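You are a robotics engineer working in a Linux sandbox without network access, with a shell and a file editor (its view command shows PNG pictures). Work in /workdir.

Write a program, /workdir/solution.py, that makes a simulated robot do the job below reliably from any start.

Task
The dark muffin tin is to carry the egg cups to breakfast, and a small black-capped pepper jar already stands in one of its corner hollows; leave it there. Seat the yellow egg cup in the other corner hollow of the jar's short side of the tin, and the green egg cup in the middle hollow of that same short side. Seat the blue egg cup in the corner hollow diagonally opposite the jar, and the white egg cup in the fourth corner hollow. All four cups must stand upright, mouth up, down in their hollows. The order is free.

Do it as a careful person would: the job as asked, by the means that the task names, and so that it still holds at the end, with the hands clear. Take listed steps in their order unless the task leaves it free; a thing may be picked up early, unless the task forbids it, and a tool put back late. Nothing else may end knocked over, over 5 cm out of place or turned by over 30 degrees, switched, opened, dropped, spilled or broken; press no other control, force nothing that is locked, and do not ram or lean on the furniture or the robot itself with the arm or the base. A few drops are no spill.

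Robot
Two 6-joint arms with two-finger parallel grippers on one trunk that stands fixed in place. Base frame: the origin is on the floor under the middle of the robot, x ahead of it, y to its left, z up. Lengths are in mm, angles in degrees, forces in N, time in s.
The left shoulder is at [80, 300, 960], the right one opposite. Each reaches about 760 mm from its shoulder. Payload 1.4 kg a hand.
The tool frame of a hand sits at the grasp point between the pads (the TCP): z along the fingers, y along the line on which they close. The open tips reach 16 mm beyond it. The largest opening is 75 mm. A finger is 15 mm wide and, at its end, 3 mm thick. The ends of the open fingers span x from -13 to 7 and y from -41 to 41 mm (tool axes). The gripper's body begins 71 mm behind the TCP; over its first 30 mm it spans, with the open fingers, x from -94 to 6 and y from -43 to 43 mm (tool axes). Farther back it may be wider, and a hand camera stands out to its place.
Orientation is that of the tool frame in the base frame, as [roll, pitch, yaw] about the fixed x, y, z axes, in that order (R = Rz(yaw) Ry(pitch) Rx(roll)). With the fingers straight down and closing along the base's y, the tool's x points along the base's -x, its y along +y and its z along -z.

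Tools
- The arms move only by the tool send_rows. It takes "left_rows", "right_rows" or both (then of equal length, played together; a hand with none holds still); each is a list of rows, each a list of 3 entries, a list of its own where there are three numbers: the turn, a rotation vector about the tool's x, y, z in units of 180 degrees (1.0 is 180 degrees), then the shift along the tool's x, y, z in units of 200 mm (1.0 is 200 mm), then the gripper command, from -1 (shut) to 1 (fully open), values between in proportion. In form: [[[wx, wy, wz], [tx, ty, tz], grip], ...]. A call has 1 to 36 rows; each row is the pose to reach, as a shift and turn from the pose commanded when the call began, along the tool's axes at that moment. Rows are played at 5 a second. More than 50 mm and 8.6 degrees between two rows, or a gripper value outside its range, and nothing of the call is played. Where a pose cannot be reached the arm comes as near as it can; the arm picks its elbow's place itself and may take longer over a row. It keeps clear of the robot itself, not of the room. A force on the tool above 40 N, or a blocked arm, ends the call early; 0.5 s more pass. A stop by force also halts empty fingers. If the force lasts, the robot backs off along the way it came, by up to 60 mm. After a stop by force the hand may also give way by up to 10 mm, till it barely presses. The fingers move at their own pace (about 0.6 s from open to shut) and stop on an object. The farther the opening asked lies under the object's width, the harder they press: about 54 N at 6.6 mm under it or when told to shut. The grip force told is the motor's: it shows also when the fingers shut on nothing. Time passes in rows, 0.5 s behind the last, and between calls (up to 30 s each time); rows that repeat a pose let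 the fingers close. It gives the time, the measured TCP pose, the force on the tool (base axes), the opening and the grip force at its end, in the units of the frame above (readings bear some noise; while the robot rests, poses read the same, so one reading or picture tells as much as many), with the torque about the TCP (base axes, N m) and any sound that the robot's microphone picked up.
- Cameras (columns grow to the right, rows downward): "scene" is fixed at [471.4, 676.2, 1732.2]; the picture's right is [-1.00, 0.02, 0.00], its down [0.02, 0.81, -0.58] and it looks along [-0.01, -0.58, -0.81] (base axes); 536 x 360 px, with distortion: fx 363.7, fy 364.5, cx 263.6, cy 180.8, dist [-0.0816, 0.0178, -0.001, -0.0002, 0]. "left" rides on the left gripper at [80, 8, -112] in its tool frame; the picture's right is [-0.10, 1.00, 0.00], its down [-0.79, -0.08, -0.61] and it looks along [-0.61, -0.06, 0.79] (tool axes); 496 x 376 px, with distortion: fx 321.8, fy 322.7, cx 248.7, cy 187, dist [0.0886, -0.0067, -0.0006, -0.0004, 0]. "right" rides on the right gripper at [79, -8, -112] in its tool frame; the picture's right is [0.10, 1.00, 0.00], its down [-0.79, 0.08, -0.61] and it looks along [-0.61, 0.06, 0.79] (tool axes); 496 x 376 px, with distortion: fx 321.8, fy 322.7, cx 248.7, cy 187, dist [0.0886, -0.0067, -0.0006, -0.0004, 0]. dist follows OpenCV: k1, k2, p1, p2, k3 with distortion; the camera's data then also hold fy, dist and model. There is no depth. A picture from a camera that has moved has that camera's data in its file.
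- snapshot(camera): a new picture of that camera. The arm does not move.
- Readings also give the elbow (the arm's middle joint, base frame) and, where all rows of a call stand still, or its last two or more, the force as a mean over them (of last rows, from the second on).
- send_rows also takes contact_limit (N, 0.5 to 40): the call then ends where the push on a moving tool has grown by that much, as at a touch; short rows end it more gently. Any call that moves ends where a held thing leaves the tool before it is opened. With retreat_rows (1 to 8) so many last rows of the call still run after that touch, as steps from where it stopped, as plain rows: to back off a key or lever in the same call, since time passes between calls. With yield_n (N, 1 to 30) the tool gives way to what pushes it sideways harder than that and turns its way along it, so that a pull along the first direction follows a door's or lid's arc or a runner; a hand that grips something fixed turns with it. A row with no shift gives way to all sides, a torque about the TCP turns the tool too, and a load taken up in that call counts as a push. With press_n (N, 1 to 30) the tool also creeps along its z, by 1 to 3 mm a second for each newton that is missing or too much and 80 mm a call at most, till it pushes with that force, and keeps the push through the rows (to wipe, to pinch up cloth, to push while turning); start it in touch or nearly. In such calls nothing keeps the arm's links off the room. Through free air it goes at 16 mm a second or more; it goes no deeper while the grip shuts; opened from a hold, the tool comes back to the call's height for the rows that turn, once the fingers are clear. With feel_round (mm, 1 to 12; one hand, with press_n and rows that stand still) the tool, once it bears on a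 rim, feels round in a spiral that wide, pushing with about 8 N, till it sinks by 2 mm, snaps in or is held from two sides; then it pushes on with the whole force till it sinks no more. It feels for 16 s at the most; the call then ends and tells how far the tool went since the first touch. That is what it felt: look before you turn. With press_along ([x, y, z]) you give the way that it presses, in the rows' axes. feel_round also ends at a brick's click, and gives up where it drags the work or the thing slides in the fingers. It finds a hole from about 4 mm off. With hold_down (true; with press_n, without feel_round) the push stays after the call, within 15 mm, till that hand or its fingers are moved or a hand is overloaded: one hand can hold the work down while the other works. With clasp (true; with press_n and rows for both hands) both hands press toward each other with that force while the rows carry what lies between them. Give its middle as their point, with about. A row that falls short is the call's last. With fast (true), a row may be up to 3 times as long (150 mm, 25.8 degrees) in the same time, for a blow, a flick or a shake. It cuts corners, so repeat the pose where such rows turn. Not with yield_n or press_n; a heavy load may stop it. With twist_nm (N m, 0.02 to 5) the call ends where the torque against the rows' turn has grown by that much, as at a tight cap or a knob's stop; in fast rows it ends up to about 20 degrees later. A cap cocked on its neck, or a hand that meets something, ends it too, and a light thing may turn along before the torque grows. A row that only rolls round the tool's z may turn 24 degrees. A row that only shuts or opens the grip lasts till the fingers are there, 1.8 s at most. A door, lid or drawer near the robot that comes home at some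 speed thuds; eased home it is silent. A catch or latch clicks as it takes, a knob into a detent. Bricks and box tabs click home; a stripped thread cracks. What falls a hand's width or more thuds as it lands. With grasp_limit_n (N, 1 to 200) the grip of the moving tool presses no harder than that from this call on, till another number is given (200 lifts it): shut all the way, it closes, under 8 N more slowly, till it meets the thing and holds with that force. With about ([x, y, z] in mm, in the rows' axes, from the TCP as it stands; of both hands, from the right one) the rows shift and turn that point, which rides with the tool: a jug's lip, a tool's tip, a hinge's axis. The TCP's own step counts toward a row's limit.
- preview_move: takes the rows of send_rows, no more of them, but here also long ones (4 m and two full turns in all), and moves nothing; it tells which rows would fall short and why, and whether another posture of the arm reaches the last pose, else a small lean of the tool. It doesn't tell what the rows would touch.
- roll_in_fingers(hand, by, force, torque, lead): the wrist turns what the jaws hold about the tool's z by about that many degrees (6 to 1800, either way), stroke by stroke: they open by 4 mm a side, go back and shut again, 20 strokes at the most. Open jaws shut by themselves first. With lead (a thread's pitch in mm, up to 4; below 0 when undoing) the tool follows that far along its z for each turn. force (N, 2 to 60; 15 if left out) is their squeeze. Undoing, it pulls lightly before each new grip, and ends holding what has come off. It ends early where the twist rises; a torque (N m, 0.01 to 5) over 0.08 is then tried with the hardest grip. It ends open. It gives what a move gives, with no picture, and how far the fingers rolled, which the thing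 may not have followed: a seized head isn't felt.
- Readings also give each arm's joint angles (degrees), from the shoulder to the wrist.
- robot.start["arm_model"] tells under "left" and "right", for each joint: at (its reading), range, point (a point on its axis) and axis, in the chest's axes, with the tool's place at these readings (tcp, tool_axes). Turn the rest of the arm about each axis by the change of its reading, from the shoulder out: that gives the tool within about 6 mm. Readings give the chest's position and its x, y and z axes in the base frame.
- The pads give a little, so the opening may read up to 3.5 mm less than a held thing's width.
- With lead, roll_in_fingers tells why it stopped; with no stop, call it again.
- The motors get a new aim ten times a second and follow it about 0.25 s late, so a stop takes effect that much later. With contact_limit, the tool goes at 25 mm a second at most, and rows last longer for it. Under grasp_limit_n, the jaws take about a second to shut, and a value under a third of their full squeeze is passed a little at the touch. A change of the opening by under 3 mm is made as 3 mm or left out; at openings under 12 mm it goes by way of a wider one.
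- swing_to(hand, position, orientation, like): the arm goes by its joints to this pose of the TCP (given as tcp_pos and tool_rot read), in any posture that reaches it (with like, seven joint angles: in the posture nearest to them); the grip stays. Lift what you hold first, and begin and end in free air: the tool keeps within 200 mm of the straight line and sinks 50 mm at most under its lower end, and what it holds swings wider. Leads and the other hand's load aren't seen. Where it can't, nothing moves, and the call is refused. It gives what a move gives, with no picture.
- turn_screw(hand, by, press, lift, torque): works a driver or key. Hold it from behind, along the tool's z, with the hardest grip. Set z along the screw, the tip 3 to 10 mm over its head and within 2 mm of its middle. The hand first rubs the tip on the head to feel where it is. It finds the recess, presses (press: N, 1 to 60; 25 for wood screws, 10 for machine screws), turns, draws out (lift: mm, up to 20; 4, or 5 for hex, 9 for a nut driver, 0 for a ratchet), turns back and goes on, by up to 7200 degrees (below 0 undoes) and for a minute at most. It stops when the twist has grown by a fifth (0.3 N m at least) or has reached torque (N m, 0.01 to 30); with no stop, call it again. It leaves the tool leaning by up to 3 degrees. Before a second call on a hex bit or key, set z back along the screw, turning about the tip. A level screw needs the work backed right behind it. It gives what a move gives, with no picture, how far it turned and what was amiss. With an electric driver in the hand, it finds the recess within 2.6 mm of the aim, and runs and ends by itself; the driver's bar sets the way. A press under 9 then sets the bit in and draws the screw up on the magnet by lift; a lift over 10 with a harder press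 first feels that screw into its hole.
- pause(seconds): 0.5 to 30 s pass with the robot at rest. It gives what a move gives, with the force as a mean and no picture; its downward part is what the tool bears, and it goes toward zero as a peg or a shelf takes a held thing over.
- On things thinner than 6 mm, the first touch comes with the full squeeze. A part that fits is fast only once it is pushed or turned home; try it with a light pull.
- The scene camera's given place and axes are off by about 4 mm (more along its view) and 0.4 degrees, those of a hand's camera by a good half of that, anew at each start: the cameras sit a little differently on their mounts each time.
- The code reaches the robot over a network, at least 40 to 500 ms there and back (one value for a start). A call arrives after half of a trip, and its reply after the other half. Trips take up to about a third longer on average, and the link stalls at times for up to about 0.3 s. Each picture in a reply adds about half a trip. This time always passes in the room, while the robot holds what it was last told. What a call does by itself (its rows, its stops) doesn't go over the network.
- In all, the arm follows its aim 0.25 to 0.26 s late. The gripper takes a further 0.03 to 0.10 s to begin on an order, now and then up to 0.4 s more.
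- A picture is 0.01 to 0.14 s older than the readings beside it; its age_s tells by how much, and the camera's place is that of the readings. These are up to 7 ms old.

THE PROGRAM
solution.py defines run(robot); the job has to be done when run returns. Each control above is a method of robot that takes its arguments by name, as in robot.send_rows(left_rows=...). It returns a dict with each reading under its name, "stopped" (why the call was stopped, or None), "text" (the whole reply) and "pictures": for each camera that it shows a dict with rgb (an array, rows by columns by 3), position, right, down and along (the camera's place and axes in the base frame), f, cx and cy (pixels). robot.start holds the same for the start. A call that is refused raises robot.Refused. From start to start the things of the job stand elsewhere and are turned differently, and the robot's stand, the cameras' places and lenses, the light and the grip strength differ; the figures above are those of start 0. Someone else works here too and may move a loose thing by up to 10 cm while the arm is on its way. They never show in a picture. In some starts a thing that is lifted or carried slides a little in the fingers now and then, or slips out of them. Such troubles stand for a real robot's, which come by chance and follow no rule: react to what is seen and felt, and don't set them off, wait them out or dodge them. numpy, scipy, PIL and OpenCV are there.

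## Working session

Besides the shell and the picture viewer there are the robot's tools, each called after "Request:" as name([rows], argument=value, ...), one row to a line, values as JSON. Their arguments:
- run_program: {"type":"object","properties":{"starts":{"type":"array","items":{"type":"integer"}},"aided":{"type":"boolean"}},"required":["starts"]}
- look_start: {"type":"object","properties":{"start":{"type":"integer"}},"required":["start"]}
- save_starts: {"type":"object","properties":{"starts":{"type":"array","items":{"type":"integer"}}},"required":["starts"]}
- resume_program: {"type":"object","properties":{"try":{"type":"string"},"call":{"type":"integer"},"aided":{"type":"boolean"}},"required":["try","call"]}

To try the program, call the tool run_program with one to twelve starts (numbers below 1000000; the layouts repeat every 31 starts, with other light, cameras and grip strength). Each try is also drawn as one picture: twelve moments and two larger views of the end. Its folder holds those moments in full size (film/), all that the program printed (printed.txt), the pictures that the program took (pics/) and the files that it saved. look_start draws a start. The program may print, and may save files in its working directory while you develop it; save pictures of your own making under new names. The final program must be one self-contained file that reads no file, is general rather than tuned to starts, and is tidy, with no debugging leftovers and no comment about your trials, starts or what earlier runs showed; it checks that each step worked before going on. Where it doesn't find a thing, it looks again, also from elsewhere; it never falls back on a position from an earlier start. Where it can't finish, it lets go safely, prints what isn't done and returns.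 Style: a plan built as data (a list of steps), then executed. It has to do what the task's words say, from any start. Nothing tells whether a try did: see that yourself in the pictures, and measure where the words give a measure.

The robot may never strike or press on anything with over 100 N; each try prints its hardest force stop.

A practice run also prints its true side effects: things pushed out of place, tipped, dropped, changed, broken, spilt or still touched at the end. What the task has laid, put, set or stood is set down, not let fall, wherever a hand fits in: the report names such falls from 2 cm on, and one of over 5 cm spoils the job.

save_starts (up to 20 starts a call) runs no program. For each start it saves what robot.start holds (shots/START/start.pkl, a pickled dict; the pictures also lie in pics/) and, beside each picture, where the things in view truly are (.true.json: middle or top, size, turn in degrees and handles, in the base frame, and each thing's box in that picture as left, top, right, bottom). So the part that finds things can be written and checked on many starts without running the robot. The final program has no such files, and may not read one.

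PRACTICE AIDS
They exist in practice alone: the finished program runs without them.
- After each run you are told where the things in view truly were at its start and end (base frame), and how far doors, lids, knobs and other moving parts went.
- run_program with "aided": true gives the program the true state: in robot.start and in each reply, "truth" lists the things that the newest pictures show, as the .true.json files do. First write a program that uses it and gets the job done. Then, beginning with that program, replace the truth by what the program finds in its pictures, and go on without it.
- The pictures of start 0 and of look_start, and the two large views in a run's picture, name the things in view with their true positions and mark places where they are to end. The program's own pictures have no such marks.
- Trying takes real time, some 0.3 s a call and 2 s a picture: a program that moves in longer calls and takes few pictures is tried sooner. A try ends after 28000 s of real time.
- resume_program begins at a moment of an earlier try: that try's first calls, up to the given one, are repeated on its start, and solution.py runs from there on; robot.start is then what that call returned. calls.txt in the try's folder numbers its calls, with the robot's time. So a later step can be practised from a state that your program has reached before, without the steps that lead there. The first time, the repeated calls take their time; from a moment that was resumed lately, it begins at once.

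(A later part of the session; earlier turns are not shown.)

```bash
cd /workdir && ls && wc -l src/*.py solution.py && cat build.sh && cat src/p0_head.py src/p1_see.py
```

```text
build.sh
col.py
common.txt
ev.py
fing.py
fing2.py
fit0.py
fit1.py
fit2.py
fit3.py
fit4.py
kin.py
lag.py
lay.py
lib.py
mont.py
pic.py
pics
res004.pkl
runlog.py
runs
sheet.py
shots
shots004.pkl
solution.py
src
start0
t_fing.py
t_hand.py
t_hand2.py
t_lag.py
t_plan.py
t_reach.py
t_scene.py
t_w.py
view
vis.py
    59 src/dev_footer.py
   101 src/p0_head.py
   432 src/p1_see.py
    77 src/p2_world.py
   223 src/p3_arm.py
   134 src/p4_room.py
   189 src/p5_plan.py
   270 src/p6_job.py
    17 src/x_cam.py
  1485 solution.py
  2987 total
#!/bin/bash
cd /workdir
cat src/p[0-9]_*.py > solution.py
[ "$1" = final ] || cat src/dev_footer.py >> solution.py
[ -n "$2" ] && cat "$2" >> solution.py
python3 -c "import ast;ast.parse(open('solution.py').read())" && wc -l solution.py
"""Seat four egg cups in a muffin tin, in hollows named by where the pepper jar stands.

Lengths are in mm, angles in degrees, poses are 4 x 4 matrices.  The rims of the tin's hollows
serve as a calibration pattern: each picture that shows them corrects the camera that took it.
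"""
import copy
import itertools
from dataclasses import dataclass
from functools import cached_property

import cv2
import numpy as np
from numpy.linalg import inv, norm
from scipy.ndimage import map_coordinates, maximum_filter
from scipy.spatial.transform import Rotation

# ---------------------------------------------------------------- the things

COUNTER = 895.0
WORK_AREA = np.array([[300.0, -650.0], [860.0, 650.0]])

TIN_HALF = np.array([175.0, 132.5])
TIN_TOP = COUNTER + 33.0
TIN_FLOOR = COUNTER + 4.0
HOLLOW_RADIUS = 35.1
HOLLOW_FLOOR_RADIUS = 25.0
HOLLOWS = np.array([[u, v, 0.0] for u in (-120, -40, 40, 120) for v in (-83, 0, 83)])
CORNERS = HOLLOWS[[0, 2, 9, 11]]

JAR_RADIUS = 22.0
JAR_TOP = TIN_FLOOR + 85.0

CUP_HALF = 22.0
CUP_RADIUS = 22.5
FOOT_RADIUS = 20.0
BOWL_PROFILE = ((-10.7, 6.2), (-7.2, 9.9), (20.8, CUP_RADIUS), (CUP_HALF, 22.1))
FOOT_PROFILE = ((-CUP_HALF, FOOT_RADIUS), (-19.2, FOOT_RADIUS), (-10.7, 6.2))
HUES = {"yellow": (44.0, 11.0), "green": (145.0, 35.0), "blue": (216.0, 25.0)}

FULL_OPENING = 75.0


class Trouble(Exception):
    """A step did not work out."""


# ---------------------------------------------------------------- geometry

def pose(position=(0.0, 0.0, 0.0), axes=np.eye(3)):
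    result = np.eye(4)
    result[:3, :3], result[:3, 3] = axes, position
    return result


def turn(vector):
    """The rotation matrix of a rotation vector in degrees."""
    return cv2.Rodrigues(np.radians(np.asarray(vector, float)))[0]


def turn_vector(axes):
    return Rotation.from_matrix(axes).as_rotvec(degrees=True)


def nudge(six):
    return pose(six[:3], turn(six[3:]))


def apply(frame, points):
    return np.asarray(points, float) @ frame[:3, :3].T + frame[:3, 3]


def shifted(frames, shift):
    return pose(shift) @ frames


def unit(vectors):
    return vectors / np.maximum(norm(vectors, axis=-1, keepdims=True), 1e-9)


def ring(radius, z=0.0, count=48):
    angle = np.arange(count) * 2 * np.pi / count
    return np.stack([radius * np.cos(angle), radius * np.sin(angle), np.full(count, z)], 1)


def ramp(values, low, high):
    return np.clip((values - low) / (high - low), 0.0, 1.0)


def lean_of(cup):
    """The angle between a cup's axis and the vertical."""
    return float(np.degrees(np.arccos(np.clip(cup[2, 2], -1, 1))))


def tin_frame(x, y, yaw):
    return pose((x, y, TIN_TOP), turn((0, 0, yaw)))


BOWL = np.vstack([ring(radius, z) for z, radius in BOWL_PROFILE])
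FOOT = np.vstack([ring(radius, z) for z, radius in FOOT_PROFILE])
CUP = np.vstack([BOWL, FOOT])


# ---------------------------------------------------------------- pictures

def blur(image, sigma):
    return cv2.GaussianBlur(image.astype(np.float32), (0, 0), sigma)


def sample(image, uv):
    return map_coordinates(image, [uv[..., 1], uv[..., 0]], order=1, mode="nearest")


def fill_hull(mask, uv, value=1):
    hull = cv2.convexHull(np.round(np.clip(uv, -2000, 2000) * 16).astype(np.int32))
    cv2.fillConvexPoly(mask, hull, value, cv2.LINE_8, 4)


def camera_pose(picture):
    axes = np.array([picture["right"], picture["down"], picture["along"]]).T
    return pose(picture["position"], Rotation.from_matrix(axes).as_matrix())


class View:
    """A picture with its lens, its camera's pose and the pixels that the hand leaves free."""

    FINGER = np.array([[9, -2, 19], [-10, -2, 16], [9, 6, 19], [10, 9, -12], [10, 24, -50],
                       [10, 24, -70], [10, -2, -70], [-50, -2, -50]], float)
    HAND_EDGE = np.array([[6, -70, -57], [6, 70, -57], [6, -70, -115], [6, 70, -115]], float)

    def __init__(self, picture):
        self.rgb = self._balanced(np.asarray(picture["rgb"], np.float32))
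        self.shape = self.rgb.shape[:2]
        self.focal = np.array([picture["f"], picture.get("fy", picture["f"])])
        self.centre = np.array([picture["cx"], picture["cy"]])
        self.dist = np.array(picture.get("dist", np.zeros(5)), float)
        self.pose = camera_pose(picture)
        self.free = np.ones(self.shape, np.uint8)
        self.covered = np.zeros(self.shape, np.uint8)
        self.tool, self.opening = None, FULL_OPENING
        self.grey = self.rgb.mean(2)

    @staticmethod
    def _balanced(rgb):
        smooth = blur(rgb, 2.0).reshape(-1, 3)
        top = smooth.max(1)
        dull = smooth[(top - smooth.min(1) < 0.3 * top) & (top > 30) & (top < 235)]
        if len(dull) < 500:
            return rgb
        return rgb / np.median(dull / dull.mean(1, keepdims=True), 0)

    def seen_from(self, camera):
        other = copy.copy(self)
        other.pose = camera
        return other

    def mask_hand(self, mount, opening):
        """Mark the pixels of the fingers and the gripper's body; mount is the camera in the tool."""
        local = self.seen_from(mount)
        for side in (-1, 1):
            fill_hull(self.free, local.project((self.FINGER + [0, opening / 2, 0]) * [1, side, 1]), 0)
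        fill_hull(self.free, local.project(self.HAND_EDGE), 0)
        self.opening = opening

    def behind(self, solids):
        """The same view, with what lies behind these convex point sets counted as unseen."""
        other = copy.copy(self)
        other.covered = np.zeros(self.shape, np.uint8)
        for points in solids:
            if self.local(points)[:, 2].min() > 20:
                fill_hull(other.covered, self.project(points))
        other.covered = cv2.dilate(other.covered, np.ones((5, 5), np.uint8))
        return other

    def local(self, points):
        return (points - self.pose[:3, 3]) @ self.pose[:3, :3]

    def project(self, points):
        local = self.local(points)
        xy = np.clip(local[..., :2] / np.maximum(local[..., 2:], 1.0), -1.5, 1.5)
        x, y = xy[..., 0], xy[..., 1]
        k1, k2, p1, p2, k3 = self.dist
        r2 = x * x + y * y
        gain = 1 + r2 * (k1 + r2 * (k2 + r2 * k3))
        bent = np.stack([x * gain + 2 * p1 * x * y + p2 * (r2 + 2 * x * x),
                         y * gain + 2 * p2 * x * y + p1 * (r2 + 2 * y * y)], -1)
        return bent * self.focal + self.centre

    def on_level(self, uv, z):
        """Where the pixels' rays meet the level z (far away if they do not)."""
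        lens = np.array([[self.focal[0], 0, self.centre[0]], [0, self.focal[1], self.centre[1]], [0, 0, 1]])
        uv = np.asarray(uv, float)
        flat = cv2.undistortPoints(uv.reshape(-1, 1, 2), lens, self.dist).reshape(uv.shape)
        rays = np.concatenate([flat, np.ones_like(flat[..., :1])], -1) @ self.pose[:3, :3].T
        return self.pose[:3, 3] + rays * ((z - self.pose[2, 3]) / np.minimum(rays[..., 2:], -1e-3))

    def shows(self, points):
        """Which points are in the picture and not behind the hand."""
        uv = self.project(points)
        limit = np.array(self.shape[::-1]) - 4
        inside = (self.local(points)[..., 2] > 30) & np.all((uv > 3) & (uv < limit), -1)
        column, row = np.moveaxis(np.clip(uv, 0, limit).astype(int), -1, 0)
        clear = self.free[row, column] > 0
        if self.tool is not None:
            in_tool = apply(inv(self.tool), points)
            clear |= (np.abs(in_tool[..., 1]) < self.opening / 2 - 1) & (in_tool[..., 2] > -40)
        return inside & clear & (self.covered[row, column] == 0)

    def usual_grey(self, tin):
        """The middling brightness of the tin and the counter round it."""
        u, v = np.meshgrid(np.arange(-320, 321, 10), np.arange(-150, 151, 10))
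        near = apply(tin, np.stack([u, v, 0 * u], -1))
        smooth, shown = blur(self.grey, 2.5), self.shows(near)
        return np.median(sample(smooth, self.project(near[shown])) if shown.sum() > 60 else smooth[self.free > 0])

    def likeness(self, colour, tin):
        """How much each pixel looks like a cup of this colour, from 0 to 1."""
        hue, saturation, value = np.moveaxis(cv2.cvtColor(blur(self.rgb, 0.7), cv2.COLOR_RGB2HSV), 2, 0)
        if colour == "white":
            usual = self.usual_grey(tin)
            return ramp(value, 1.15 * usual, min(2.0 * usual, 120 + 0.6 * usual)) * ramp(saturation, 0.4, 0.25)
        middle, spread = HUES[colour]
        vivid = ramp(saturation, 0.45, 0.65) if colour == "yellow" else ramp(saturation, 0.18, 0.38)
        return ramp(np.abs(hue - middle), spread, 0.6 * spread) * vivid * ramp(value, 10, 25)

    def contrast(self, colour):
        """A picture in which a cup of this colour is brighter than what lies round it."""
        weights = {"yellow": (-0.6, 1.6, -1), "green": (-1, 1, 0), "blue": (-1, 0, 1), "white": (0, 0.3, 0.7)}
        return self.rgb @ np.array(weights[colour], np.float32)


class Edges:
    """The slopes of a picture in which the thing sought is brighter inside than outside."""

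    def __init__(self, layer, clear_step):
        self.down, self.across = np.gradient(blur(layer, 0.8) / clear_step)

    def strength(self, uv, normals):
        return -(sample(self.across, uv) * normals[..., 0] + sample(self.down, uv) * normals[..., 1])


@dataclass
class Fit:
    values: np.ndarray
    covariance: np.ndarray
    support: float
    count: int
    surprise: float


def fit_outline(edges, outline, project, start, mean, covariance, reaches, noise):
    """Pull a model's outline onto the picture's edges, against a Gaussian prior.

    outline(values) gives model points and their outward normals in the picture;
    project(values, points) gives their pixels.  Gives None where too little is in view.
    """
    values, stiffness = np.array(start, float), inv(covariance)
    for reach in reaches:
        points, normals = outline(values)
        if len(points) < 12:
            return None
        uv = project(values, points)
        offsets = np.arange(-reach, reach + 0.1, 0.25 if reach < 4 else 0.5)
        strength = edges.strength(uv[:, None] + offsets[:, None] * normals[:, None], normals[:, None])
        merit = (np.minimum(strength, 1.5) + 0.1 * strength) * np.exp(-0.5 * (offsets / reach) ** 2)
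        best = merit.argmax(1)
        weight = ramp(strength[np.arange(len(best)), best], 0.2, 1.0)
        slopes = np.stack([((project(values + 0.05 * step, points) - uv) * normals).sum(1) / 0.05
                           for step in np.eye(len(values))], 1)
        change, scale = np.zeros(len(values)), max(reach / 3, 0.7)
        for width in (3 * scale, 2 * scale, scale, scale, scale):
            miss = offsets[best] - slopes @ change
            weighted = slopes.T * (weight / (1 + (miss / width) ** 2) / max(noise, scale) ** 2)
            information = weighted @ slopes + stiffness
            change = np.linalg.solve(information, weighted @ offsets[best] + stiffness @ (mean - values))
        values = values + change
    on_edge = (np.abs(offsets[best] - slopes @ change) < 1.0) & (weight > 0.3)
    surprise = float((values - mean) @ stiffness @ (values - mean))
    return Fit(values, inv(information), float(on_edge.mean()), len(points), surprise)


# ---------------------------------------------------------------- the fingers

FINGER_OUTLINE = np.array([[-28.7, 0.0, -16.0], [-9.2, 0.0, 11.1], [0.5, 0.0, 15.0], [4.5, 1.8, 14.0],
                           [7.0, 6.9, -13.3], [7.0, 13.9, -30.0]])


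def finger_outline(corners, opening):
    """Points on the outlines of both fingers in the tool frame, with the way along them."""
    points, ways = [], []
    for side, (first, last) in itertools.product((-1, 1), zip(corners, corners[1:])):
        count = max(2, int(norm(last - first) / 1.5))
        along = first + (np.arange(count)[:, None] + 0.5) / count * (last - first)
        points.append((along + [0, opening / 2, 0]) * [1, side, 1])
        ways.append(np.tile((last - first) * [side, 1, side], (count, 1)))
    return np.vstack(points), np.vstack(ways)


def fit_mount(view, mount, corners=FINGER_OUTLINE):
    """How far the hand's camera sits off its given place in the tool, from the fingers' outline."""
    points, ways = finger_outline(corners, view.opening)
    edges = Edges(-np.log(view.grey + 10), 0.06)

    def project(shift, at):
        return view.seen_from(shifted(mount, shift)).project(at)

    tangents = unit(project(np.zeros(3), points + 0.01 * ways) - project(np.zeros(3), points))
    normals = tangents[:, ::-1] * [1, -1]
    grid = np.array(list(itertools.product(np.arange(-6, 6.1, 1.0), np.arange(-6, 6.1, 1.0), (-4, 0, 4))))
    shifts = grid @ mount[:3, :3].T
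    uv = project(np.zeros(3), points - shifts[:, None])
    start = shifts[np.clip(edges.strength(uv, normals), -0.5, 1.0).sum(1).argmax()]
    return fit_outline(edges, lambda _: (points, normals), project, start, np.zeros(3),
                       np.eye(3) * 2.0 ** 2, (4, 3, 2, 2), 1.5)


# ---------------------------------------------------------------- the tin and the jar

RIMS = (HOLLOWS[:, None] + ring(HOLLOW_RADIUS, count=60)).reshape(-1, 3)
RIMS_OUTWARD = np.tile(ring(1.0, count=60), (len(HOLLOWS), 1))
TIN_FLATS = np.array([[u, v, 0.0] for u in (-160, -80, 0, 80, 160) for v in (-118, -41.5, 41.5, 118)])


def search_tin(view):
    """The tin's x, y and yaw: where a level view best shows twelve rings with smooth metal between."""
    cell = 2.5
    low, high = WORK_AREA[0] - 100, WORK_AREA[1] + 100
    x, y = np.meshgrid(np.arange(low[0], high[0], cell), np.arange(low[1], high[1], cell), indexing="ij")
    level = np.stack([x, y, np.full_like(x, TIN_TOP)], -1)
    shown = view.shows(level)
    log_grey = np.log(view.grey + 10)
    uv = view.project(level)
    slope_x, slope_y = np.gradient(blur(sample(log_grey, uv), 1.0))
    size = np.hypot(slope_x, slope_y) + 0.02
    roughness = sample(np.sqrt(blur((log_grey - blur(log_grey, 1.5)) ** 2, 2.0)), uv)
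    smooth = ramp(roughness, 2.5 * np.percentile(roughness[shown], 25), 0.0) if shown.any() else roughness
    span = np.arange(-17, 18) * cell
    ring_x, ring_y = np.meshgrid(span, span, indexing="ij")
    radius = np.maximum(np.hypot(ring_x, ring_y), 1.0)
    band = np.exp(-0.5 * ((radius - HOLLOW_RADIUS) / cell) ** 2)
    rings = sum(cv2.filter2D(slope / size * shown, -1, band * part / radius / band.sum())
                for slope, part in ((slope_x, ring_x), (slope_y, ring_y)))
    best = (-np.inf, None)
    for yaw in np.arange(0.0, 180.0, 2.0):
        score = np.zeros(x.shape, np.float32)
        for layer, points in ((rings, HOLLOWS), (0.15 * smooth * shown, TIN_FLATS)):
            for step in np.round((points @ turn((0, 0, yaw)).T)[:, :2] / cell).astype(int):
                score += np.roll(layer, -step, (0, 1))
        at = np.unravel_index(score.argmax(), score.shape)
        if score[at] > best[0]:
            best = (score[at], np.array([x[at], y[at], yaw]))
    return best[1]


def rim_outline(view, tin):
    """The rim points that a view shows, in the tin's frame, and their normals in the picture."""
    points = apply(tin, RIMS)
    outward = RIMS_OUTWARD @ tin[:3, :3].T
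    uv = view.project(points)
    tangents = unit(view.project(points + 0.1 * np.cross([0, 0, 1], outward)) - uv)
    normals = tangents[:, ::-1] * [1, -1]
    normals *= np.sign(((view.project(points + outward) - uv) * normals).sum(1))[:, None]
    shown = view.shows(points)
    return RIMS[shown], normals[shown]


def jar_evidence(view, tin):
    """For each corner, how much it looks like holding the jar: a black cap over a pale label."""
    flats = apply(tin, TIN_FLATS)
    shown = view.shows(flats)
    if shown.sum() < 4:
        return np.zeros(len(CORNERS))
    metal = np.median(sample(blur(view.grey, 1.0), view.project(flats[shown])))
    evidence = []
    for corner in apply(tin, CORNERS):
        axis = np.array([corner[0], corner[1], 0.0])
        cap = axis + np.vstack([ring(r, JAR_TOP - drop, 12) for r in (5, 13) for drop in (1, 6, 11)])
        wall = np.vstack([ring(JAR_RADIUS - 1, TIN_TOP + rise, 36) for rise in (2, 6, 10, 14)])
        wall = axis + wall[wall[:, :2] @ unit(view.pose[:2, 3] - corner[:2]) > 4]
        if min(view.shows(cap).mean(), view.shows(wall).mean()) < 0.6:
            evidence.append(0.0)
            continue
        cap_grey = sample(view.grey, view.project(cap[view.shows(cap)])) / metal
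        wall_grey = sample(view.grey, view.project(wall[view.shows(wall)])) / metal
        black = ramp(np.percentile(cap_grey, 75), 1.0, 0.7)
        pale = ramp(np.percentile(wall_grey, 88), 1.3, 2.0)
        evidence.append(black * pale + 0.5 * (black + pale) - 0.7)
    return np.array(evidence)


# ---------------------------------------------------------------- the cups

def behind_tin(view, tin, points):
    """Which points the tin's top hides from the camera."""
    eye, local = apply(inv(tin), view.pose[:3, 3]), apply(inv(tin), points)
    below = local[:, 2] < 0
    share = eye[2] / np.where(below, eye[2] - local[:, 2], 1.0)
    crossing = (eye + (local - eye) * share[:, None])[:, :2]
    hollow = HOLLOWS[norm(local[:, None, :2] - HOLLOWS[:, :2], axis=2).argmin(1), :2]
    open_top = np.maximum(norm(crossing - hollow, axis=1), norm(local[:, :2] - hollow, axis=1)) < HOLLOW_RADIUS - 2
    return below & np.all(np.abs(crossing) < TIN_HALF + 3, 1) & ~open_top


def cup_outline(view, tin, cup):
    """Points on a cup's silhouette, in its own frame, their normals, and which of them are in view."""
    hulls = []
    for part in (BOWL, FOOT):
        uv = view.project(apply(cup, part)).astype(np.float32)
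        order = cv2.convexHull(uv, returnPoints=False).ravel()
        hulls.append((part[order], uv[order]))
    spacing = max(sum(cv2.arcLength(uv, True) for _, uv in hulls) / 140, 0.1)
    points, normals = [], []
    for (corners, uv), (_, other) in zip(hulls, hulls[::-1]):
        sides = np.roll(uv, -1, 0) - uv
        ends = np.cumsum(norm(sides, axis=1) + 1e-6)
        marks = np.arange(spacing / 2, ends[-1], spacing)
        side = np.searchsorted(ends, marks)
        share = (1 - (ends[side] - marks) / (norm(sides[side], axis=1) + 1e-6))[:, None]
        at = uv[side] + share * sides[side]
        outward = unit(sides[side][:, ::-1] * [1, -1])
        outward *= np.sign(((at - uv.mean(0)) * outward).sum(1))[:, None]
        bare = np.array([cv2.pointPolygonTest(other, tuple(p), True) < -1 for p in at.tolist()], bool)
        points.append((corners[side] + share * (np.roll(corners, -1, 0) - corners)[side])[bare])
        normals.append(outward[bare])
    points, normals = np.vstack(points), np.vstack(normals)
    placed = apply(cup, points)
    return points, normals, view.shows(placed) & ~behind_tin(view, tin, placed)


@dataclass
class Sighting:
    """A cup's pose (origin at its middle, z toward its mouth) and how well the picture bears it out."""
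    pose: np.ndarray
    score: float
    in_view: float


class CupFinder:
    """Finds the cup of one colour in one view."""

    CORE = np.vstack([ring(0.75 * r, z, 10) for z, r in ((20, 22.0), (10, 17.5), (0, 13.0), (-20, 20.0))])

    def __init__(self, view, tin, colour):
        self.view, self.tin = view, tin
        self.likeness = view.likeness(colour, tin).astype(np.float32)
        layer = view.contrast(colour)
        sure = layer[self.likeness > 0.7]
        self.edges = Edges(layer, 0.07 * max(np.median(sure) if len(sure) else 0.0, 20.0))

    def blobs(self, count=8):
        """The pixels where the colour makes a patch of a cup's size, the clearest first."""
        view = self.view
        rows, columns = np.indices(view.shape)
        places = view.on_level(np.stack([columns, rows], -1), COUNTER + CUP_HALF)
        size = FOOT_RADIUS * view.focal[0] / np.maximum(view.local(places)[..., 2], 50.0)
        usable = np.all((places[..., :2] > WORK_AREA[0]) & (places[..., :2] < WORK_AREA[1]), -1)
        free = view.free.astype(np.float32)
        score = np.zeros(view.shape, np.float32)
        for radius in 3.0 * 1.25 ** np.arange(15):
            band = usable & (np.abs(np.log(size / radius)) <= np.log(1.25) / 2)
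            if not band.any():
                continue
            span = np.arange(-int(2.2 * radius), int(2.2 * radius) + 1)
            distance = np.hypot(*np.meshgrid(span, span)) / radius
            means = []
            for kernel in (distance < 0.95, (distance > 1.5) & (distance < 2.2)):
                kernel = (kernel / kernel.sum()).astype(np.float32)
                total, cover = (cv2.filter2D(image, -1, kernel, borderType=cv2.BORDER_CONSTANT)
                                for image in (self.likeness * free, free))
                means.append(total / np.maximum(cover, 0.6))
            score[band] = (means[0] - 1.5 * means[1])[band]
        peaks = np.argwhere((score == maximum_filter(score, 9)) & (score > 0.12))
        found = []
        for row, column in sorted(peaks, key=lambda at: -score[tuple(at)]):
            if len(found) < count and all(norm(places[row, column] - places[r, c]) > 35 for c, r in found):
                found.append((column, row))
        return found

    def fit(self, guess, place_spread, lean_spread):
        """Fit the cup's silhouette round a guessed pose; the spreads say how far to trust the guess."""
        view = self.view
        spread = np.r_[place_spread, lean_spread, lean_spread]

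        def placed(values):
            return shifted(guess @ pose(axes=turn((values[3], values[4], 0))), values[:3])

        def outline(values):
            points, normals, shown = cup_outline(view, self.tin, placed(values))
            return points[shown], normals[shown]

        if view.local(guess[:3, 3])[2] < 60:
            return None
        start = np.r_[self._best_shift(guess, np.asarray(place_spread, float)), 0, 0]
        size = CUP_RADIUS * view.focal[0] / view.local(guess[:3, 3] + start[:3])[2]
        reaches = [max(2.0, share * size) for share in (0.25, 0.2, 0.15, 0.1, 0.07, 0.04, 0.04)]
        fit = fit_outline(self.edges, outline, lambda values, at: view.project(apply(placed(values), at)),
                          start, np.zeros(5), np.diag(spread ** 2), reaches, 1.5)
        if fit is None:
            return None
        cup = placed(fit.values)
        points, normals, shown = cup_outline(view, self.tin, cup)
        if shown.sum() < 12:
            return None
        uv, step = view.project(apply(cup, points[shown])), normals[shown] * max(1.5, 0.08 * size)
        inside = sample(self.likeness, uv - step).mean()
        outside = sample(self.likeness, uv + 1.5 * step).mean()
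        return Sighting(cup, float(0.5 * (inside - outside) + 0.5 * fit.support * ramp(inside, 0.1, 0.4)),
                        float(shown.mean()))

    def refit(self, guess):
        """Fit a cup that rests about as guessed; one that stands is taken to stand straight."""
        place, lean = ((10, 10, 3), 0.5) if lean_of(guess) < 5 else ((10, 10, 6), 12.0)
        seen = self.fit(guess, place, lean)
        return seen and self.fit(seen.pose, np.divide(place, 2), lean / 2)

    def _best_shift(self, guess, spread):
        """The shift of the guess, across the line of sight, that best covers the patch of colour."""
        view = self.view
        points, normals, _ = cup_outline(view, self.tin, guess)
        sight = unit(guess[:3, 3] - view.pose[:3, 3])
        across = unit(np.cross(sight, view.pose[:3, 1]))
        plane = np.stack([across, np.cross(sight, across)])
        seen = plane @ np.diag(spread ** 2) @ plane.T
        steps = np.array(list(itertools.product(np.linspace(-2.5, 2.5, 21), repeat=2)))
        shifts = steps @ np.linalg.cholesky(seen).T @ inv(seen) @ plane @ np.diag(spread ** 2)
        edge, outward = apply(guess, points[::2]), normals[::2] @ view.pose[:3, :2].T
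        score = -0.01 * (steps ** 2).sum(1)
        for cloud, sign, unseen in ((apply(guess, self.CORE), 0.4, 0.4), (edge - 3.0 * outward, 1, 0.4),
                                    (edge + 3.5 * outward, -1, 0.2)):
            at = cloud + shifts[:, None]
            shown = view.shows(at) & ~behind_tin(view, self.tin, at.reshape(-1, 3)).reshape(at.shape[:2])
            score += sign * np.where(shown, sample(self.likeness, view.project(at)), unseen).mean(1)
        return shifts[score.argmax()]
```

```bash
cd /workdir && cat src/p2_world.py src/p3_arm.py src/p4_room.py
```

```text
# ---------------------------------------------------------------- what is known of the room

class Calibration:
    """A Kalman filter over the tin's x, y and yaw and the pose error of each camera's carrier."""

    SLOTS = {"scene": np.arange(3, 9), "left": np.arange(9, 15), "right": np.arange(15, 21)}
    TIN_SPREAD = np.array([12.0, 12.0, 2.5])
    HAND_SPREAD = np.repeat([4.5, 3.0], 3)
    HAND_DRIFT = np.repeat([1.3, 0.45], 3)

    def __init__(self):
        self.state = np.zeros(21)
        spread = np.r_[self.TIN_SPREAD, np.repeat([4.0, 0.4], 3), self.HAND_SPREAD, self.HAND_SPREAD]
        self.covariance = np.diag(spread ** 2)
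        self.last_place = {}

    @property
    def tin(self):
        return tin_frame(*self.state[:3])

    def error(self, camera):
        """The true pose of a camera's carrier in the frame of its read pose."""
        return nudge(self.state[self.SLOTS[camera]])

    def reset_tin(self, place):
        """Start anew with the tin about there; of its two like ends, keep the one that it had."""
        self.state[:3] = [*place[:2], self.state[2] + (place[2] - self.state[2] + 90) % 180 - 90]
        self.covariance[:3], self.covariance[:, :3] = 0.0, 0.0
        self.covariance[:3, :3] = np.diag(self.TIN_SPREAD ** 2)

    def drift(self, camera, place):
        """A hand's error changes as it travels, and the tin may have been brushed."""
        travel = norm(place - self.last_place.get(camera, place))
        self.last_place[camera] = place
        if camera != "scene":
            slots = self.SLOTS[camera]
            self.covariance[slots, slots] += self.HAND_DRIFT ** 2 * (0.05 + travel / 150)
        self.covariance[[0, 1, 2], [0, 1, 2]] += np.array([0.3, 0.3, 0.1]) ** 2

    def match(self, view, camera, read, mount):
        """Fit the hollows' rims in a view whose camera sits at mount on a carrier read at read."""
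        slots = np.r_[0:3, self.SLOTS[camera]]
        mean, covariance = self.state[slots], self.covariance[np.ix_(slots, slots)]
        edges = Edges(-np.log(view.grey + 10), 0.02)

        def seen(values):
            return view.seen_from(read @ nudge(values[3:]) @ mount)

        def outline(values):
            return rim_outline(seen(values), tin_frame(*values[:3]))

        def project(values, points):
            return seen(values).project(apply(tin_frame(*values[:3]), points))

        points, normals = outline(mean)
        if len(points) < 40:
            return None
        draws = np.random.default_rng(0).multivariate_normal(mean, covariance, 500, method="eigh")
        draws[0] = mean
        uv = np.stack([project(values, points[::2]) for values in draws])
        doubt = float(np.clip(np.median(norm(uv - uv[0], axis=2)), 2.0, 14.0))
        wide = Edges(-blur(np.log(view.grey + 10), doubt / 5), 0.02 / max(1.0, doubt / 5))
        ranked = np.argsort(-np.clip(wide.strength(uv, normals[::2]), -1, 1).mean(1))
        reaches = [max(2.0, share * doubt) for share in (1.0, 0.8, 0.6, 0.4, 0.25, 0.0, 0.0)]
        fits = [fit_outline(edges, outline, project, start, mean, covariance, reaches, 2.0)
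                for start in [mean, *draws[ranked[:3]]]]
        return max(filter(None, fits), key=lambda fit: fit.support * len(points) - fit.surprise, default=None)

    def accept(self, camera, fit):
        slots = np.r_[0:3, self.SLOTS[camera]]
        prior = self.covariance[np.ix_(slots, slots)]
        gain = self.covariance[:, slots] @ inv(prior)
        self.state = self.state + gain @ (fit.values - self.state[slots])
        self.covariance = self.covariance - gain @ (prior - fit.covariance) @ gain.T
        self.covariance = (self.covariance + self.covariance.T) / 2


# ---------------------------------------------------------------- the arms

def hand_axes(heading, pitch):
    """Fingers closing level, leaning by pitch from straight down toward the heading."""
    return turn((0, 0, heading)) @ turn((0, -pitch, 0)) @ np.diag([-1.0, 1.0, -1.0])


def between(first, last, share):
    swing = turn_vector(last[:3, :3] @ first[:3, :3].T)
    return pose(first[:3, 3] + share * (last[:3, 3] - first[:3, 3]), turn(share * swing) @ first[:3, :3])


def path_through(poses, step, angle_step):
    """Poses along straight legs, without the first, at most step and angle_step apart."""
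    path = []
    for first, last in zip(poses, poses[1:]):
        swing = turn_vector(last[:3, :3] @ first[:3, :3].T)
        shift = last[:3, 3] - first[:3, 3]
        count = int(np.ceil(max(norm(shift) / step, norm(swing) / angle_step, 1.0)))
        path += [pose(first[:3, 3] + shift * i / count, turn(swing * i / count) @ first[:3, :3])
                 for i in range(1, count + 1)]


class Reach:
    """Closed-form joint angles of an arm with a turning base, three parallel joints and a wrist."""

    MM_PER_DEGREE = 3.5

    def __init__(self, model, chest):
        points = np.array(model["point"]) + chest
        roll_axis = unit(np.array(model["axis"][6]))
        wrist = points[6] + roll_axis * ((points[5] - points[6]) @ roll_axis)
        axes = Rotation.from_matrix(np.array(model["tool_axes"]).T).as_matrix()
        tool = pose(np.array(model["tcp"]) + chest, axes)
        self.base = points[0, :2]
        self.shoulder = np.array([norm(points[1, :2] - self.base), points[1, 2]])
        self.links = norm([points[3] - points[1], points[4] - points[3], wrist - points[4]], axis=1)
        self.wrist = apply(inv(tool), wrist)
        ranges = np.array(model["range"])[[0, 1, 3, 4, 5, 6]]
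        self.limits = ranges - ranges.mean(1, keepdims=True)
        self.limits[1:4] = ranges[1:4] + (self.joints([tool])[0, 1:4] - np.array(model["at"])[[1, 3, 4]])[:, None]
        self.limits[2, 0] = -np.inf
        self.safe_limits = np.maximum(self.limits[:, 0] + 0.5, [-180, -180, 3, -180, -180, -180]), self.limits[:, 1] - 0.5

    def heading(self, place):
        return float(np.degrees(np.arctan2(place[1] - self.base[1], place[0] - self.base[0])))

    def _solve(self, tools):
        upper, fore, stub = self.links
        wrist = tools[:, :3, :3] @ self.wrist + tools[:, :3, 3]
        radial = np.c_[wrist[:, :2] - self.base, np.zeros(len(tools))]
        radius, radial = norm(radial, axis=1), unit(radial)
        lateral, along = np.cross([0, 0, 1], radial), tools[:, :3, 2]
        slope = np.arctan2((along * radial).sum(1), along[:, 2]) % (2 * np.pi)
        out = radius - stub * np.sin(slope) - self.shoulder[0]
        up = wrist[:, 2] - stub * np.cos(slope) - self.shoulder[1]
        span = np.hypot(out, up)
        elbow = np.arccos(np.clip((span ** 2 - upper ** 2 - fore ** 2) / (2 * upper * fore), -1, 1))
        shoulder = np.arctan2(out, up) - np.arctan2(fore * np.sin(elbow), upper + fore * np.cos(elbow))
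        sway_axis = unit(np.cross(lateral, along))
        roll = np.arctan2((tools[:, :3, 1] * sway_axis).sum(1), (tools[:, :3, 0] * sway_axis).sum(1))
        sway = np.arcsin(np.clip((along * lateral).sum(1), -1, 1))
        joints = [np.arctan2(radial[:, 1], radial[:, 0]), shoulder, elbow, slope - shoulder - elbow, sway, roll]
        return np.degrees(np.stack(joints, 1)), upper + fore - span

    def joints(self, tools):
        """For each tool pose: base, shoulder, elbow, and the wrist's bend, sway and roll."""
        return self._solve(np.asarray(tools))[0]

    def tool(self, joints):
        base, sway, roll = joints[[0, 4, 5]]
        slopes = np.cumsum(joints[1:4])
        out, up = self.shoulder + self.links @ np.c_[np.sin(np.radians(slopes)), np.cos(np.radians(slopes))]
        axes = turn((0, 0, base)) @ turn((0, slopes[-1], 0)) @ turn((-sway, 0, 0)) @ turn((0, 0, -roll))
        return pose(np.r_[self.base, up] + turn((0, 0, base))[:, 0] * out - axes @ self.wrist, axes)

    def slack(self, tools):
        """Roughly how many mm each tool pose lies within reach (below 0: out of reach)."""
        joints, spare = self._solve(np.asarray(tools))
        room = np.minimum(joints - self.limits[:, 0], self.limits[:, 1] - joints).min(1)
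        return np.minimum(spare, room * self.MM_PER_DEGREE)


class Arm:
    """One arm.  Goals are true tool poses; the calibration turns them into readings to aim at.

    Each soft joint trails its aim by an angle that depends on the way it last moved.  That drag
    is learnt from the readings and added to the aims.
    """

    USUAL_DRAG = np.array([[-0.15, -0.55, -0.6, -0.6, -0.1, -0.1], [0.15, 0.7, 0.6, 0.45, 0.1, 0.1]])
    MOST_LAG = np.array([1.2, 2.0, 2.5, 3.5, 2.0, 2.0])
    FINGER = np.array([[5, 1.5, 13, 2], [-9, 1.5, 11, 2], [5, 3, 2, 2], [-15, 1.5, 2, 2], [4, 4, -12, 3],
                       [-24, 2, -12, 3], [0, 6, -24, 7], [-2, 10, -42, 11], [-34, 8, -38, 10],
                       [-5, 11, -62, 13], [-48, 11, -60, 13]], float)
    BODY = np.array([[x, y, -88, 18] for x in (-78, -44, -10) for y in (-30, 0, 30)]
                    + [[-44, 0, -130, 42], [-44, 0, -175, 42], [-100, 0, -166, 38], [-44, 0, -240, 45]], float)
    CAMERA = np.array(list(itertools.product((-7, 7), (-7, 7), (-5, -19))), float)

    def __init__(self, robot, side, calibration):
        self.robot, self.side, self.calibration = robot, side, calibration
        self.reach = Reach(robot.start["arm_model"][side], np.array(robot.start["chest position"]))
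        self._note(robot.start)
        self.aim = self.read
        self.drag = self.USUAL_DRAG.copy()
        self.grip = 1.0
        self.given_mount = inv(self.read) @ camera_pose(robot.start["pictures"][side])
        self.mount = self.given_mount
        self.load, self.held = None, None

    def _note(self, reply):
        axes = Rotation.from_euler("xyz", reply[self.side + "_tool_rot"], degrees=True).as_matrix()
        self.read = pose(reply[self.side + "_tcp_pos"], axes)
        self.opening = reply[self.side + "_gripper_width"]

    @property
    def tool(self):
        return self.read @ self.calibration.error(self.side)

    def readings(self, tools):
        return np.asarray(tools) @ inv(self.calibration.error(self.side))

    def spheres(self, opening):
        """Spheres (x, y, z, radius) in the tool frame that cover the hand and its camera."""
        finger = self.FINGER + [0, opening / 2, 0, 0]
        camera = apply(self.mount, self.CAMERA)
        stalk = np.linspace([10, 0, -125], camera.mean(0), 5)[:-1]
        return np.vstack([finger, finger * [1, -1, 1, 1], self.BODY, np.insert(np.vstack([camera, stalk]), 3, 6, 1)])

    def _play(self, aims, **options):
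        for first in range(0, len(aims), 36):
            batch = aims[first:first + 36]
            rows = [[(turn_vector(step[:3, :3]) / 180).tolist(), (step[:3, 3] / 200).tolist(), self.grip]
                    for step in inv(self.aim) @ batch]
            try:
                reply = self.robot.send_rows(**{self.side + "_rows": rows}, **options)
            except self.robot.Refused as refusal:
                raise Trouble(f"the {self.side} arm refused a move: {refusal}") from refusal
            self._note(reply)
            self.aim = self.read if reply["stopped"] else batch[-1]
            if reply["stopped"]:
                raise Trouble(f"the {self.side} arm {reply['stopped']}")

    def _aims(self, joints):
        """The aims that make the joints run through these angles, beginning with the present ones."""
        lag, aims = self.reach.joints([self.aim])[0] - joints[0], []
        for step, angles in zip(np.diff(joints, axis=0), joints[1:]):
            wanted = np.where(step > 0, self.drag[1], self.drag[0]) - lag
            lag = lag + np.clip(wanted, np.minimum(4 * step, -0.3 * step), np.maximum(4 * step, -0.3 * step))
            lag = np.clip(lag, -self.MOST_LAG, self.MOST_LAG)
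            aims.append(self.reach.tool(np.clip(angles + lag, *self.reach.safe_limits)))
        return path_through([self.aim, *aims], 45.0, 8.0)

    def _learn_drag(self, joints):
        last_leg = joints[-1] - joints[max(-5, -len(joints))]
        aimed, reached = self.reach.joints([self.aim, self.read])
        for joint in np.flatnonzero((np.abs(last_leg) > 0.8) & (last_leg * (joints[-1] - joints[-2]) > 0)):
            way = int(last_leg[joint] > 0)
            surprise = np.clip(aimed[joint] - reached[joint] - self.drag[way, joint], -0.8, 0.8)
            self.drag[[way, 1 - way], joint] += surprise * np.array([0.6, 0.3])

    def move(self, goals, speed):
        """Go straight through the goals, easing into the last."""
        path = [self.read, *path_through([self.read, *self.readings(goals)], speed / 5, 5.0)]
        path[-1:-1] = [between(path[-2], path[-1], share) for share in (0.6, 0.9)]
        slack = self.reach.slack(path)
        if slack.min() < min(0.0, slack[0] - 0.5):
            raise Trouble(f"the {self.side} arm cannot reach that way")
        joints = self.reach.joints(path)
        self._play(self._aims(joints))
        self._learn_drag(joints)

    def settle(self, goal, tolerance):
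        """Work the soft joints up to a goal nearby."""
        for _ in range(3):
            if norm(goal[:3, 3] - self.tool[:3, 3]) < tolerance:
                return
            self.move([goal], 50.0)
        if norm(goal[:3, 3] - self.tool[:3, 3]) > tolerance + 5:
            raise Trouble(f"the {self.side} hand is held up")

    def set_opening(self, opening, **options):
        self.grip = float(np.clip(2 * opening / FULL_OPENING - 1, -1, 1))
        self._play(np.array([self.aim] * 2), **options)


CUP_SPHERES = np.vstack([np.c_[ring(radius, z, 10), np.full(10, 4.0)] for radius, z in ((16.5, -18), (19, 18))])


def centres(frames, spheres):
    return spheres[:, :3] @ np.swapaxes(frames[..., :3, :3], -1, -2) + frames[..., None, :3, 3]


class Obstacles:
    """The counter, the tin with its hollows, and an upright post round each other solid."""

    def __init__(self, tin, solids):
        self.into_tin = inv(tin)
        self.back = tin[0, 3] + np.abs(tin[0, :2]) @ TIN_HALF
        self.posts = []
        for points in solids:
            middle = (points[:, :2].min(0) + points[:, :2].max(0)) / 2
            self.posts.append((*middle, norm(points[:, :2] - middle, axis=1).max(), points[:, 2].max()))

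    def gaps(self, frames, spheres):
        """For each frame and each sphere that it carries, the gap to the nearest obstacle."""
        points = centres(frames, spheres)
        local = apply(self.into_tin, points)
        outside = self._distance(np.abs(local[..., 0]) - TIN_HALF[0], np.abs(local[..., 1]) - TIN_HALF[1])
        off_axis = norm(local[..., None, :2] - HOLLOWS[:, :2], axis=-1).min(-1)
        wall = np.interp(points[..., 2], (TIN_FLOOR, TIN_TOP), (HOLLOW_FLOOR_RADIUS, HOLLOW_RADIUS))
        gaps = np.minimum(self._distance(np.maximum(outside, wall - off_axis), local[..., 2]), points[..., 2] - COUNTER)
        for x, y, radius, top in self.posts:
            gaps = np.minimum(gaps, self._distance(norm(points[..., :2] - (x, y), axis=-1) - radius, points[..., 2] - top))
        return gaps - spheres[:, 3]

    @staticmethod
    def _distance(first, second):
        """The signed distance from a solid that lies where both measures are below 0."""
        return np.hypot(np.maximum(first, 0), np.maximum(second, 0)) + np.minimum(np.maximum(first, second), 0)



# ---------------------------------------------------------------- looking

# Each cup's hollow, as factors on the jar's place along and across the tin.
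SEATS = {"yellow": (1, -1), "green": (1, 0), "white": (-1, 1), "blue": (-1, -1)}
GOOD_SCORE = 0.55
SURE_SCORE = 0.8


def resting(spot, axes=np.eye(3)):
    """The pose of a cup with these axes whose foot is at a spot on a surface."""
    return pose(np.r_[spot[:2] + CUP_HALF * axes[:2, 2], spot[2] - (CUP @ axes[2]).min()], axes)


class Room:
    """The arms, and what the cameras have shown of the tin, the jar and the cups."""

    def __init__(self, robot):
        self.robot = robot
        self.calibration = Calibration()
        self.arms = [Arm(robot, side, self.calibration) for side in ("left", "right")]
        self.jar_corner = None
        self.cups = {}
        self.seated = set()

    @property
    def tin(self):
        return self.calibration.tin

    def hollow(self, place_in_tin):
        return apply(self.tin, place_in_tin + [0, 0, TIN_FLOOR - TIN_TOP])

    def seat(self, colour):
        """The middle of the floor of a cup's hollow."""
        return self.hollow(self.jar_corner * [*SEATS[colour], 0])

    def over_tin(self, place):
        return bool(np.all(np.abs(apply(inv(self.tin), place)[:2]) < TIN_HALF))

    def solids(self, without=None):
        """Point sets of the jar and the cups that are in no hand."""
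        solids = [apply(cup, CUP) for colour, cup in self.cups.items() if colour != without]
        if self.jar_corner is not None:
            jar = np.vstack([ring(JAR_RADIUS + 2, z - TIN_FLOOR, 16) for z in (TIN_TOP, JAR_TOP)])
            solids.append(jar + self.hollow(self.jar_corner))
        return solids

    def obstacles(self, without=None):
        return Obstacles(self.tin, self.solids(without))

    def _picture(self, camera):
        return View(self.robot.snapshot(camera=camera)["pictures"][camera])

    def _calibrate(self, view, camera, read, mount, load=(), tin_near=None):
        """Correct a view, and the tin's place, by the rims; tells whether they were where expected."""
        self.calibration.drift(camera, read[:3, 3])
        before, trial = self.tin, copy.deepcopy(self.calibration)
        if tin_near is not None:
            trial.reset_tin(tin_near)
        view.pose = read @ trial.error(camera) @ mount
        fit = trial.match(view.behind([*self.solids(), *load]), camera, read, mount)
        if fit is None or fit.support < (0.5 if camera == "scene" else 0.7) or fit.surprise > 30:
            return tin_near is None and (fit is None or fit.count < 100)
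        trial.accept(camera, fit)
        on_tin = [colour for colour, cup in self.cups.items() if self.over_tin(cup[:3, 3])]
        self.calibration.state, self.calibration.covariance = trial.state, trial.covariance
        for colour in on_tin:
            self.cups[colour] = self.tin @ inv(before) @ self.cups[colour]
        view.pose = read @ trial.error(camera) @ mount
        return True

    def look_over(self, search=False):
        """A view of the scene camera, corrected where it shows the tin; to search, it has to."""
        view = self._picture("scene")
        found = self._calibrate(view, "scene", view.pose, np.eye(4), tin_near=search_tin(view) if search else None)
        if search and not found:
            raise Trouble("the tin is not seen from above")
        return view

    def look(self, arm):
        """A corrected view of a hand's camera; if the tin has shifted, it is found again."""
        view = self._picture(arm.side)
        arm.read = view.pose @ inv(arm.given_mount)
        view.mask_hand(arm.mount, arm.opening)
        view.tool = arm.tool
        load = [apply(arm.tool @ arm.held, CUP)] if arm.load else []

        def matches(tin_near=None):
            return self._calibrate(view, arm.side, arm.read, arm.mount, load, tin_near)

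        if not (matches() or matches(self.calibration.state[:3]) or matches(search_tin(self._picture("scene")))):
            raise Trouble("the tin is not where it was")
        view.tool = arm.tool
        return view

    def sight(self, colour, view):
        """Note where a view shows a cup: as it last was if so, else standing anywhere, else fallen."""
        finder = CupFinder(view, self.tin, colour)
        best = None
        for guesses in (self._as_before, self._standing, self._fallen):
            sightings = [seen for seen in map(finder.refit, guesses(colour, finder)) if seen and seen.in_view > 0.3]
            best = max(filter(None, [best, *sightings]), key=self._credit, default=None)
            if best and self._credit(best) > SURE_SCORE:
                break
        self.seated.discard(colour)
        if not best or self._credit(best) < GOOD_SCORE:
            return False
        self.cups[colour] = best.pose
        if self.jar_corner is not None:
            miss = best.pose[:3, 3] - resting(self.seat(colour))[:3, 3]
            if norm(miss[:2]) < 12 and abs(miss[2]) < 6 and lean_of(best.pose) < 10:
                self.seated.add(colour)
        return True

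    def _as_before(self, colour, _):
        return [self.cups[colour]] if colour in self.cups else []

    def _standing(self, _, finder):
        guesses = []
        for blob in finder.blobs():
            for surface in (COUNTER, TIN_FLOOR, TIN_TOP):
                place = finder.view.on_level(blob, surface + CUP_HALF)
                if self.over_tin(place) == (surface != COUNTER):
                    guesses.append(pose(place))
        return guesses

    def _fallen(self, _, finder):
        return []

    def _credit(self, sighting):
        """A sighting counts for less the farther it is from the tin."""
        beyond = np.abs(apply(inv(self.tin), sighting.pose[:3, 3])[:2]) - TIN_HALF
        return sighting.score - 0.45 * ramp(norm(np.maximum(beyond, 0)), 170, 320)
```

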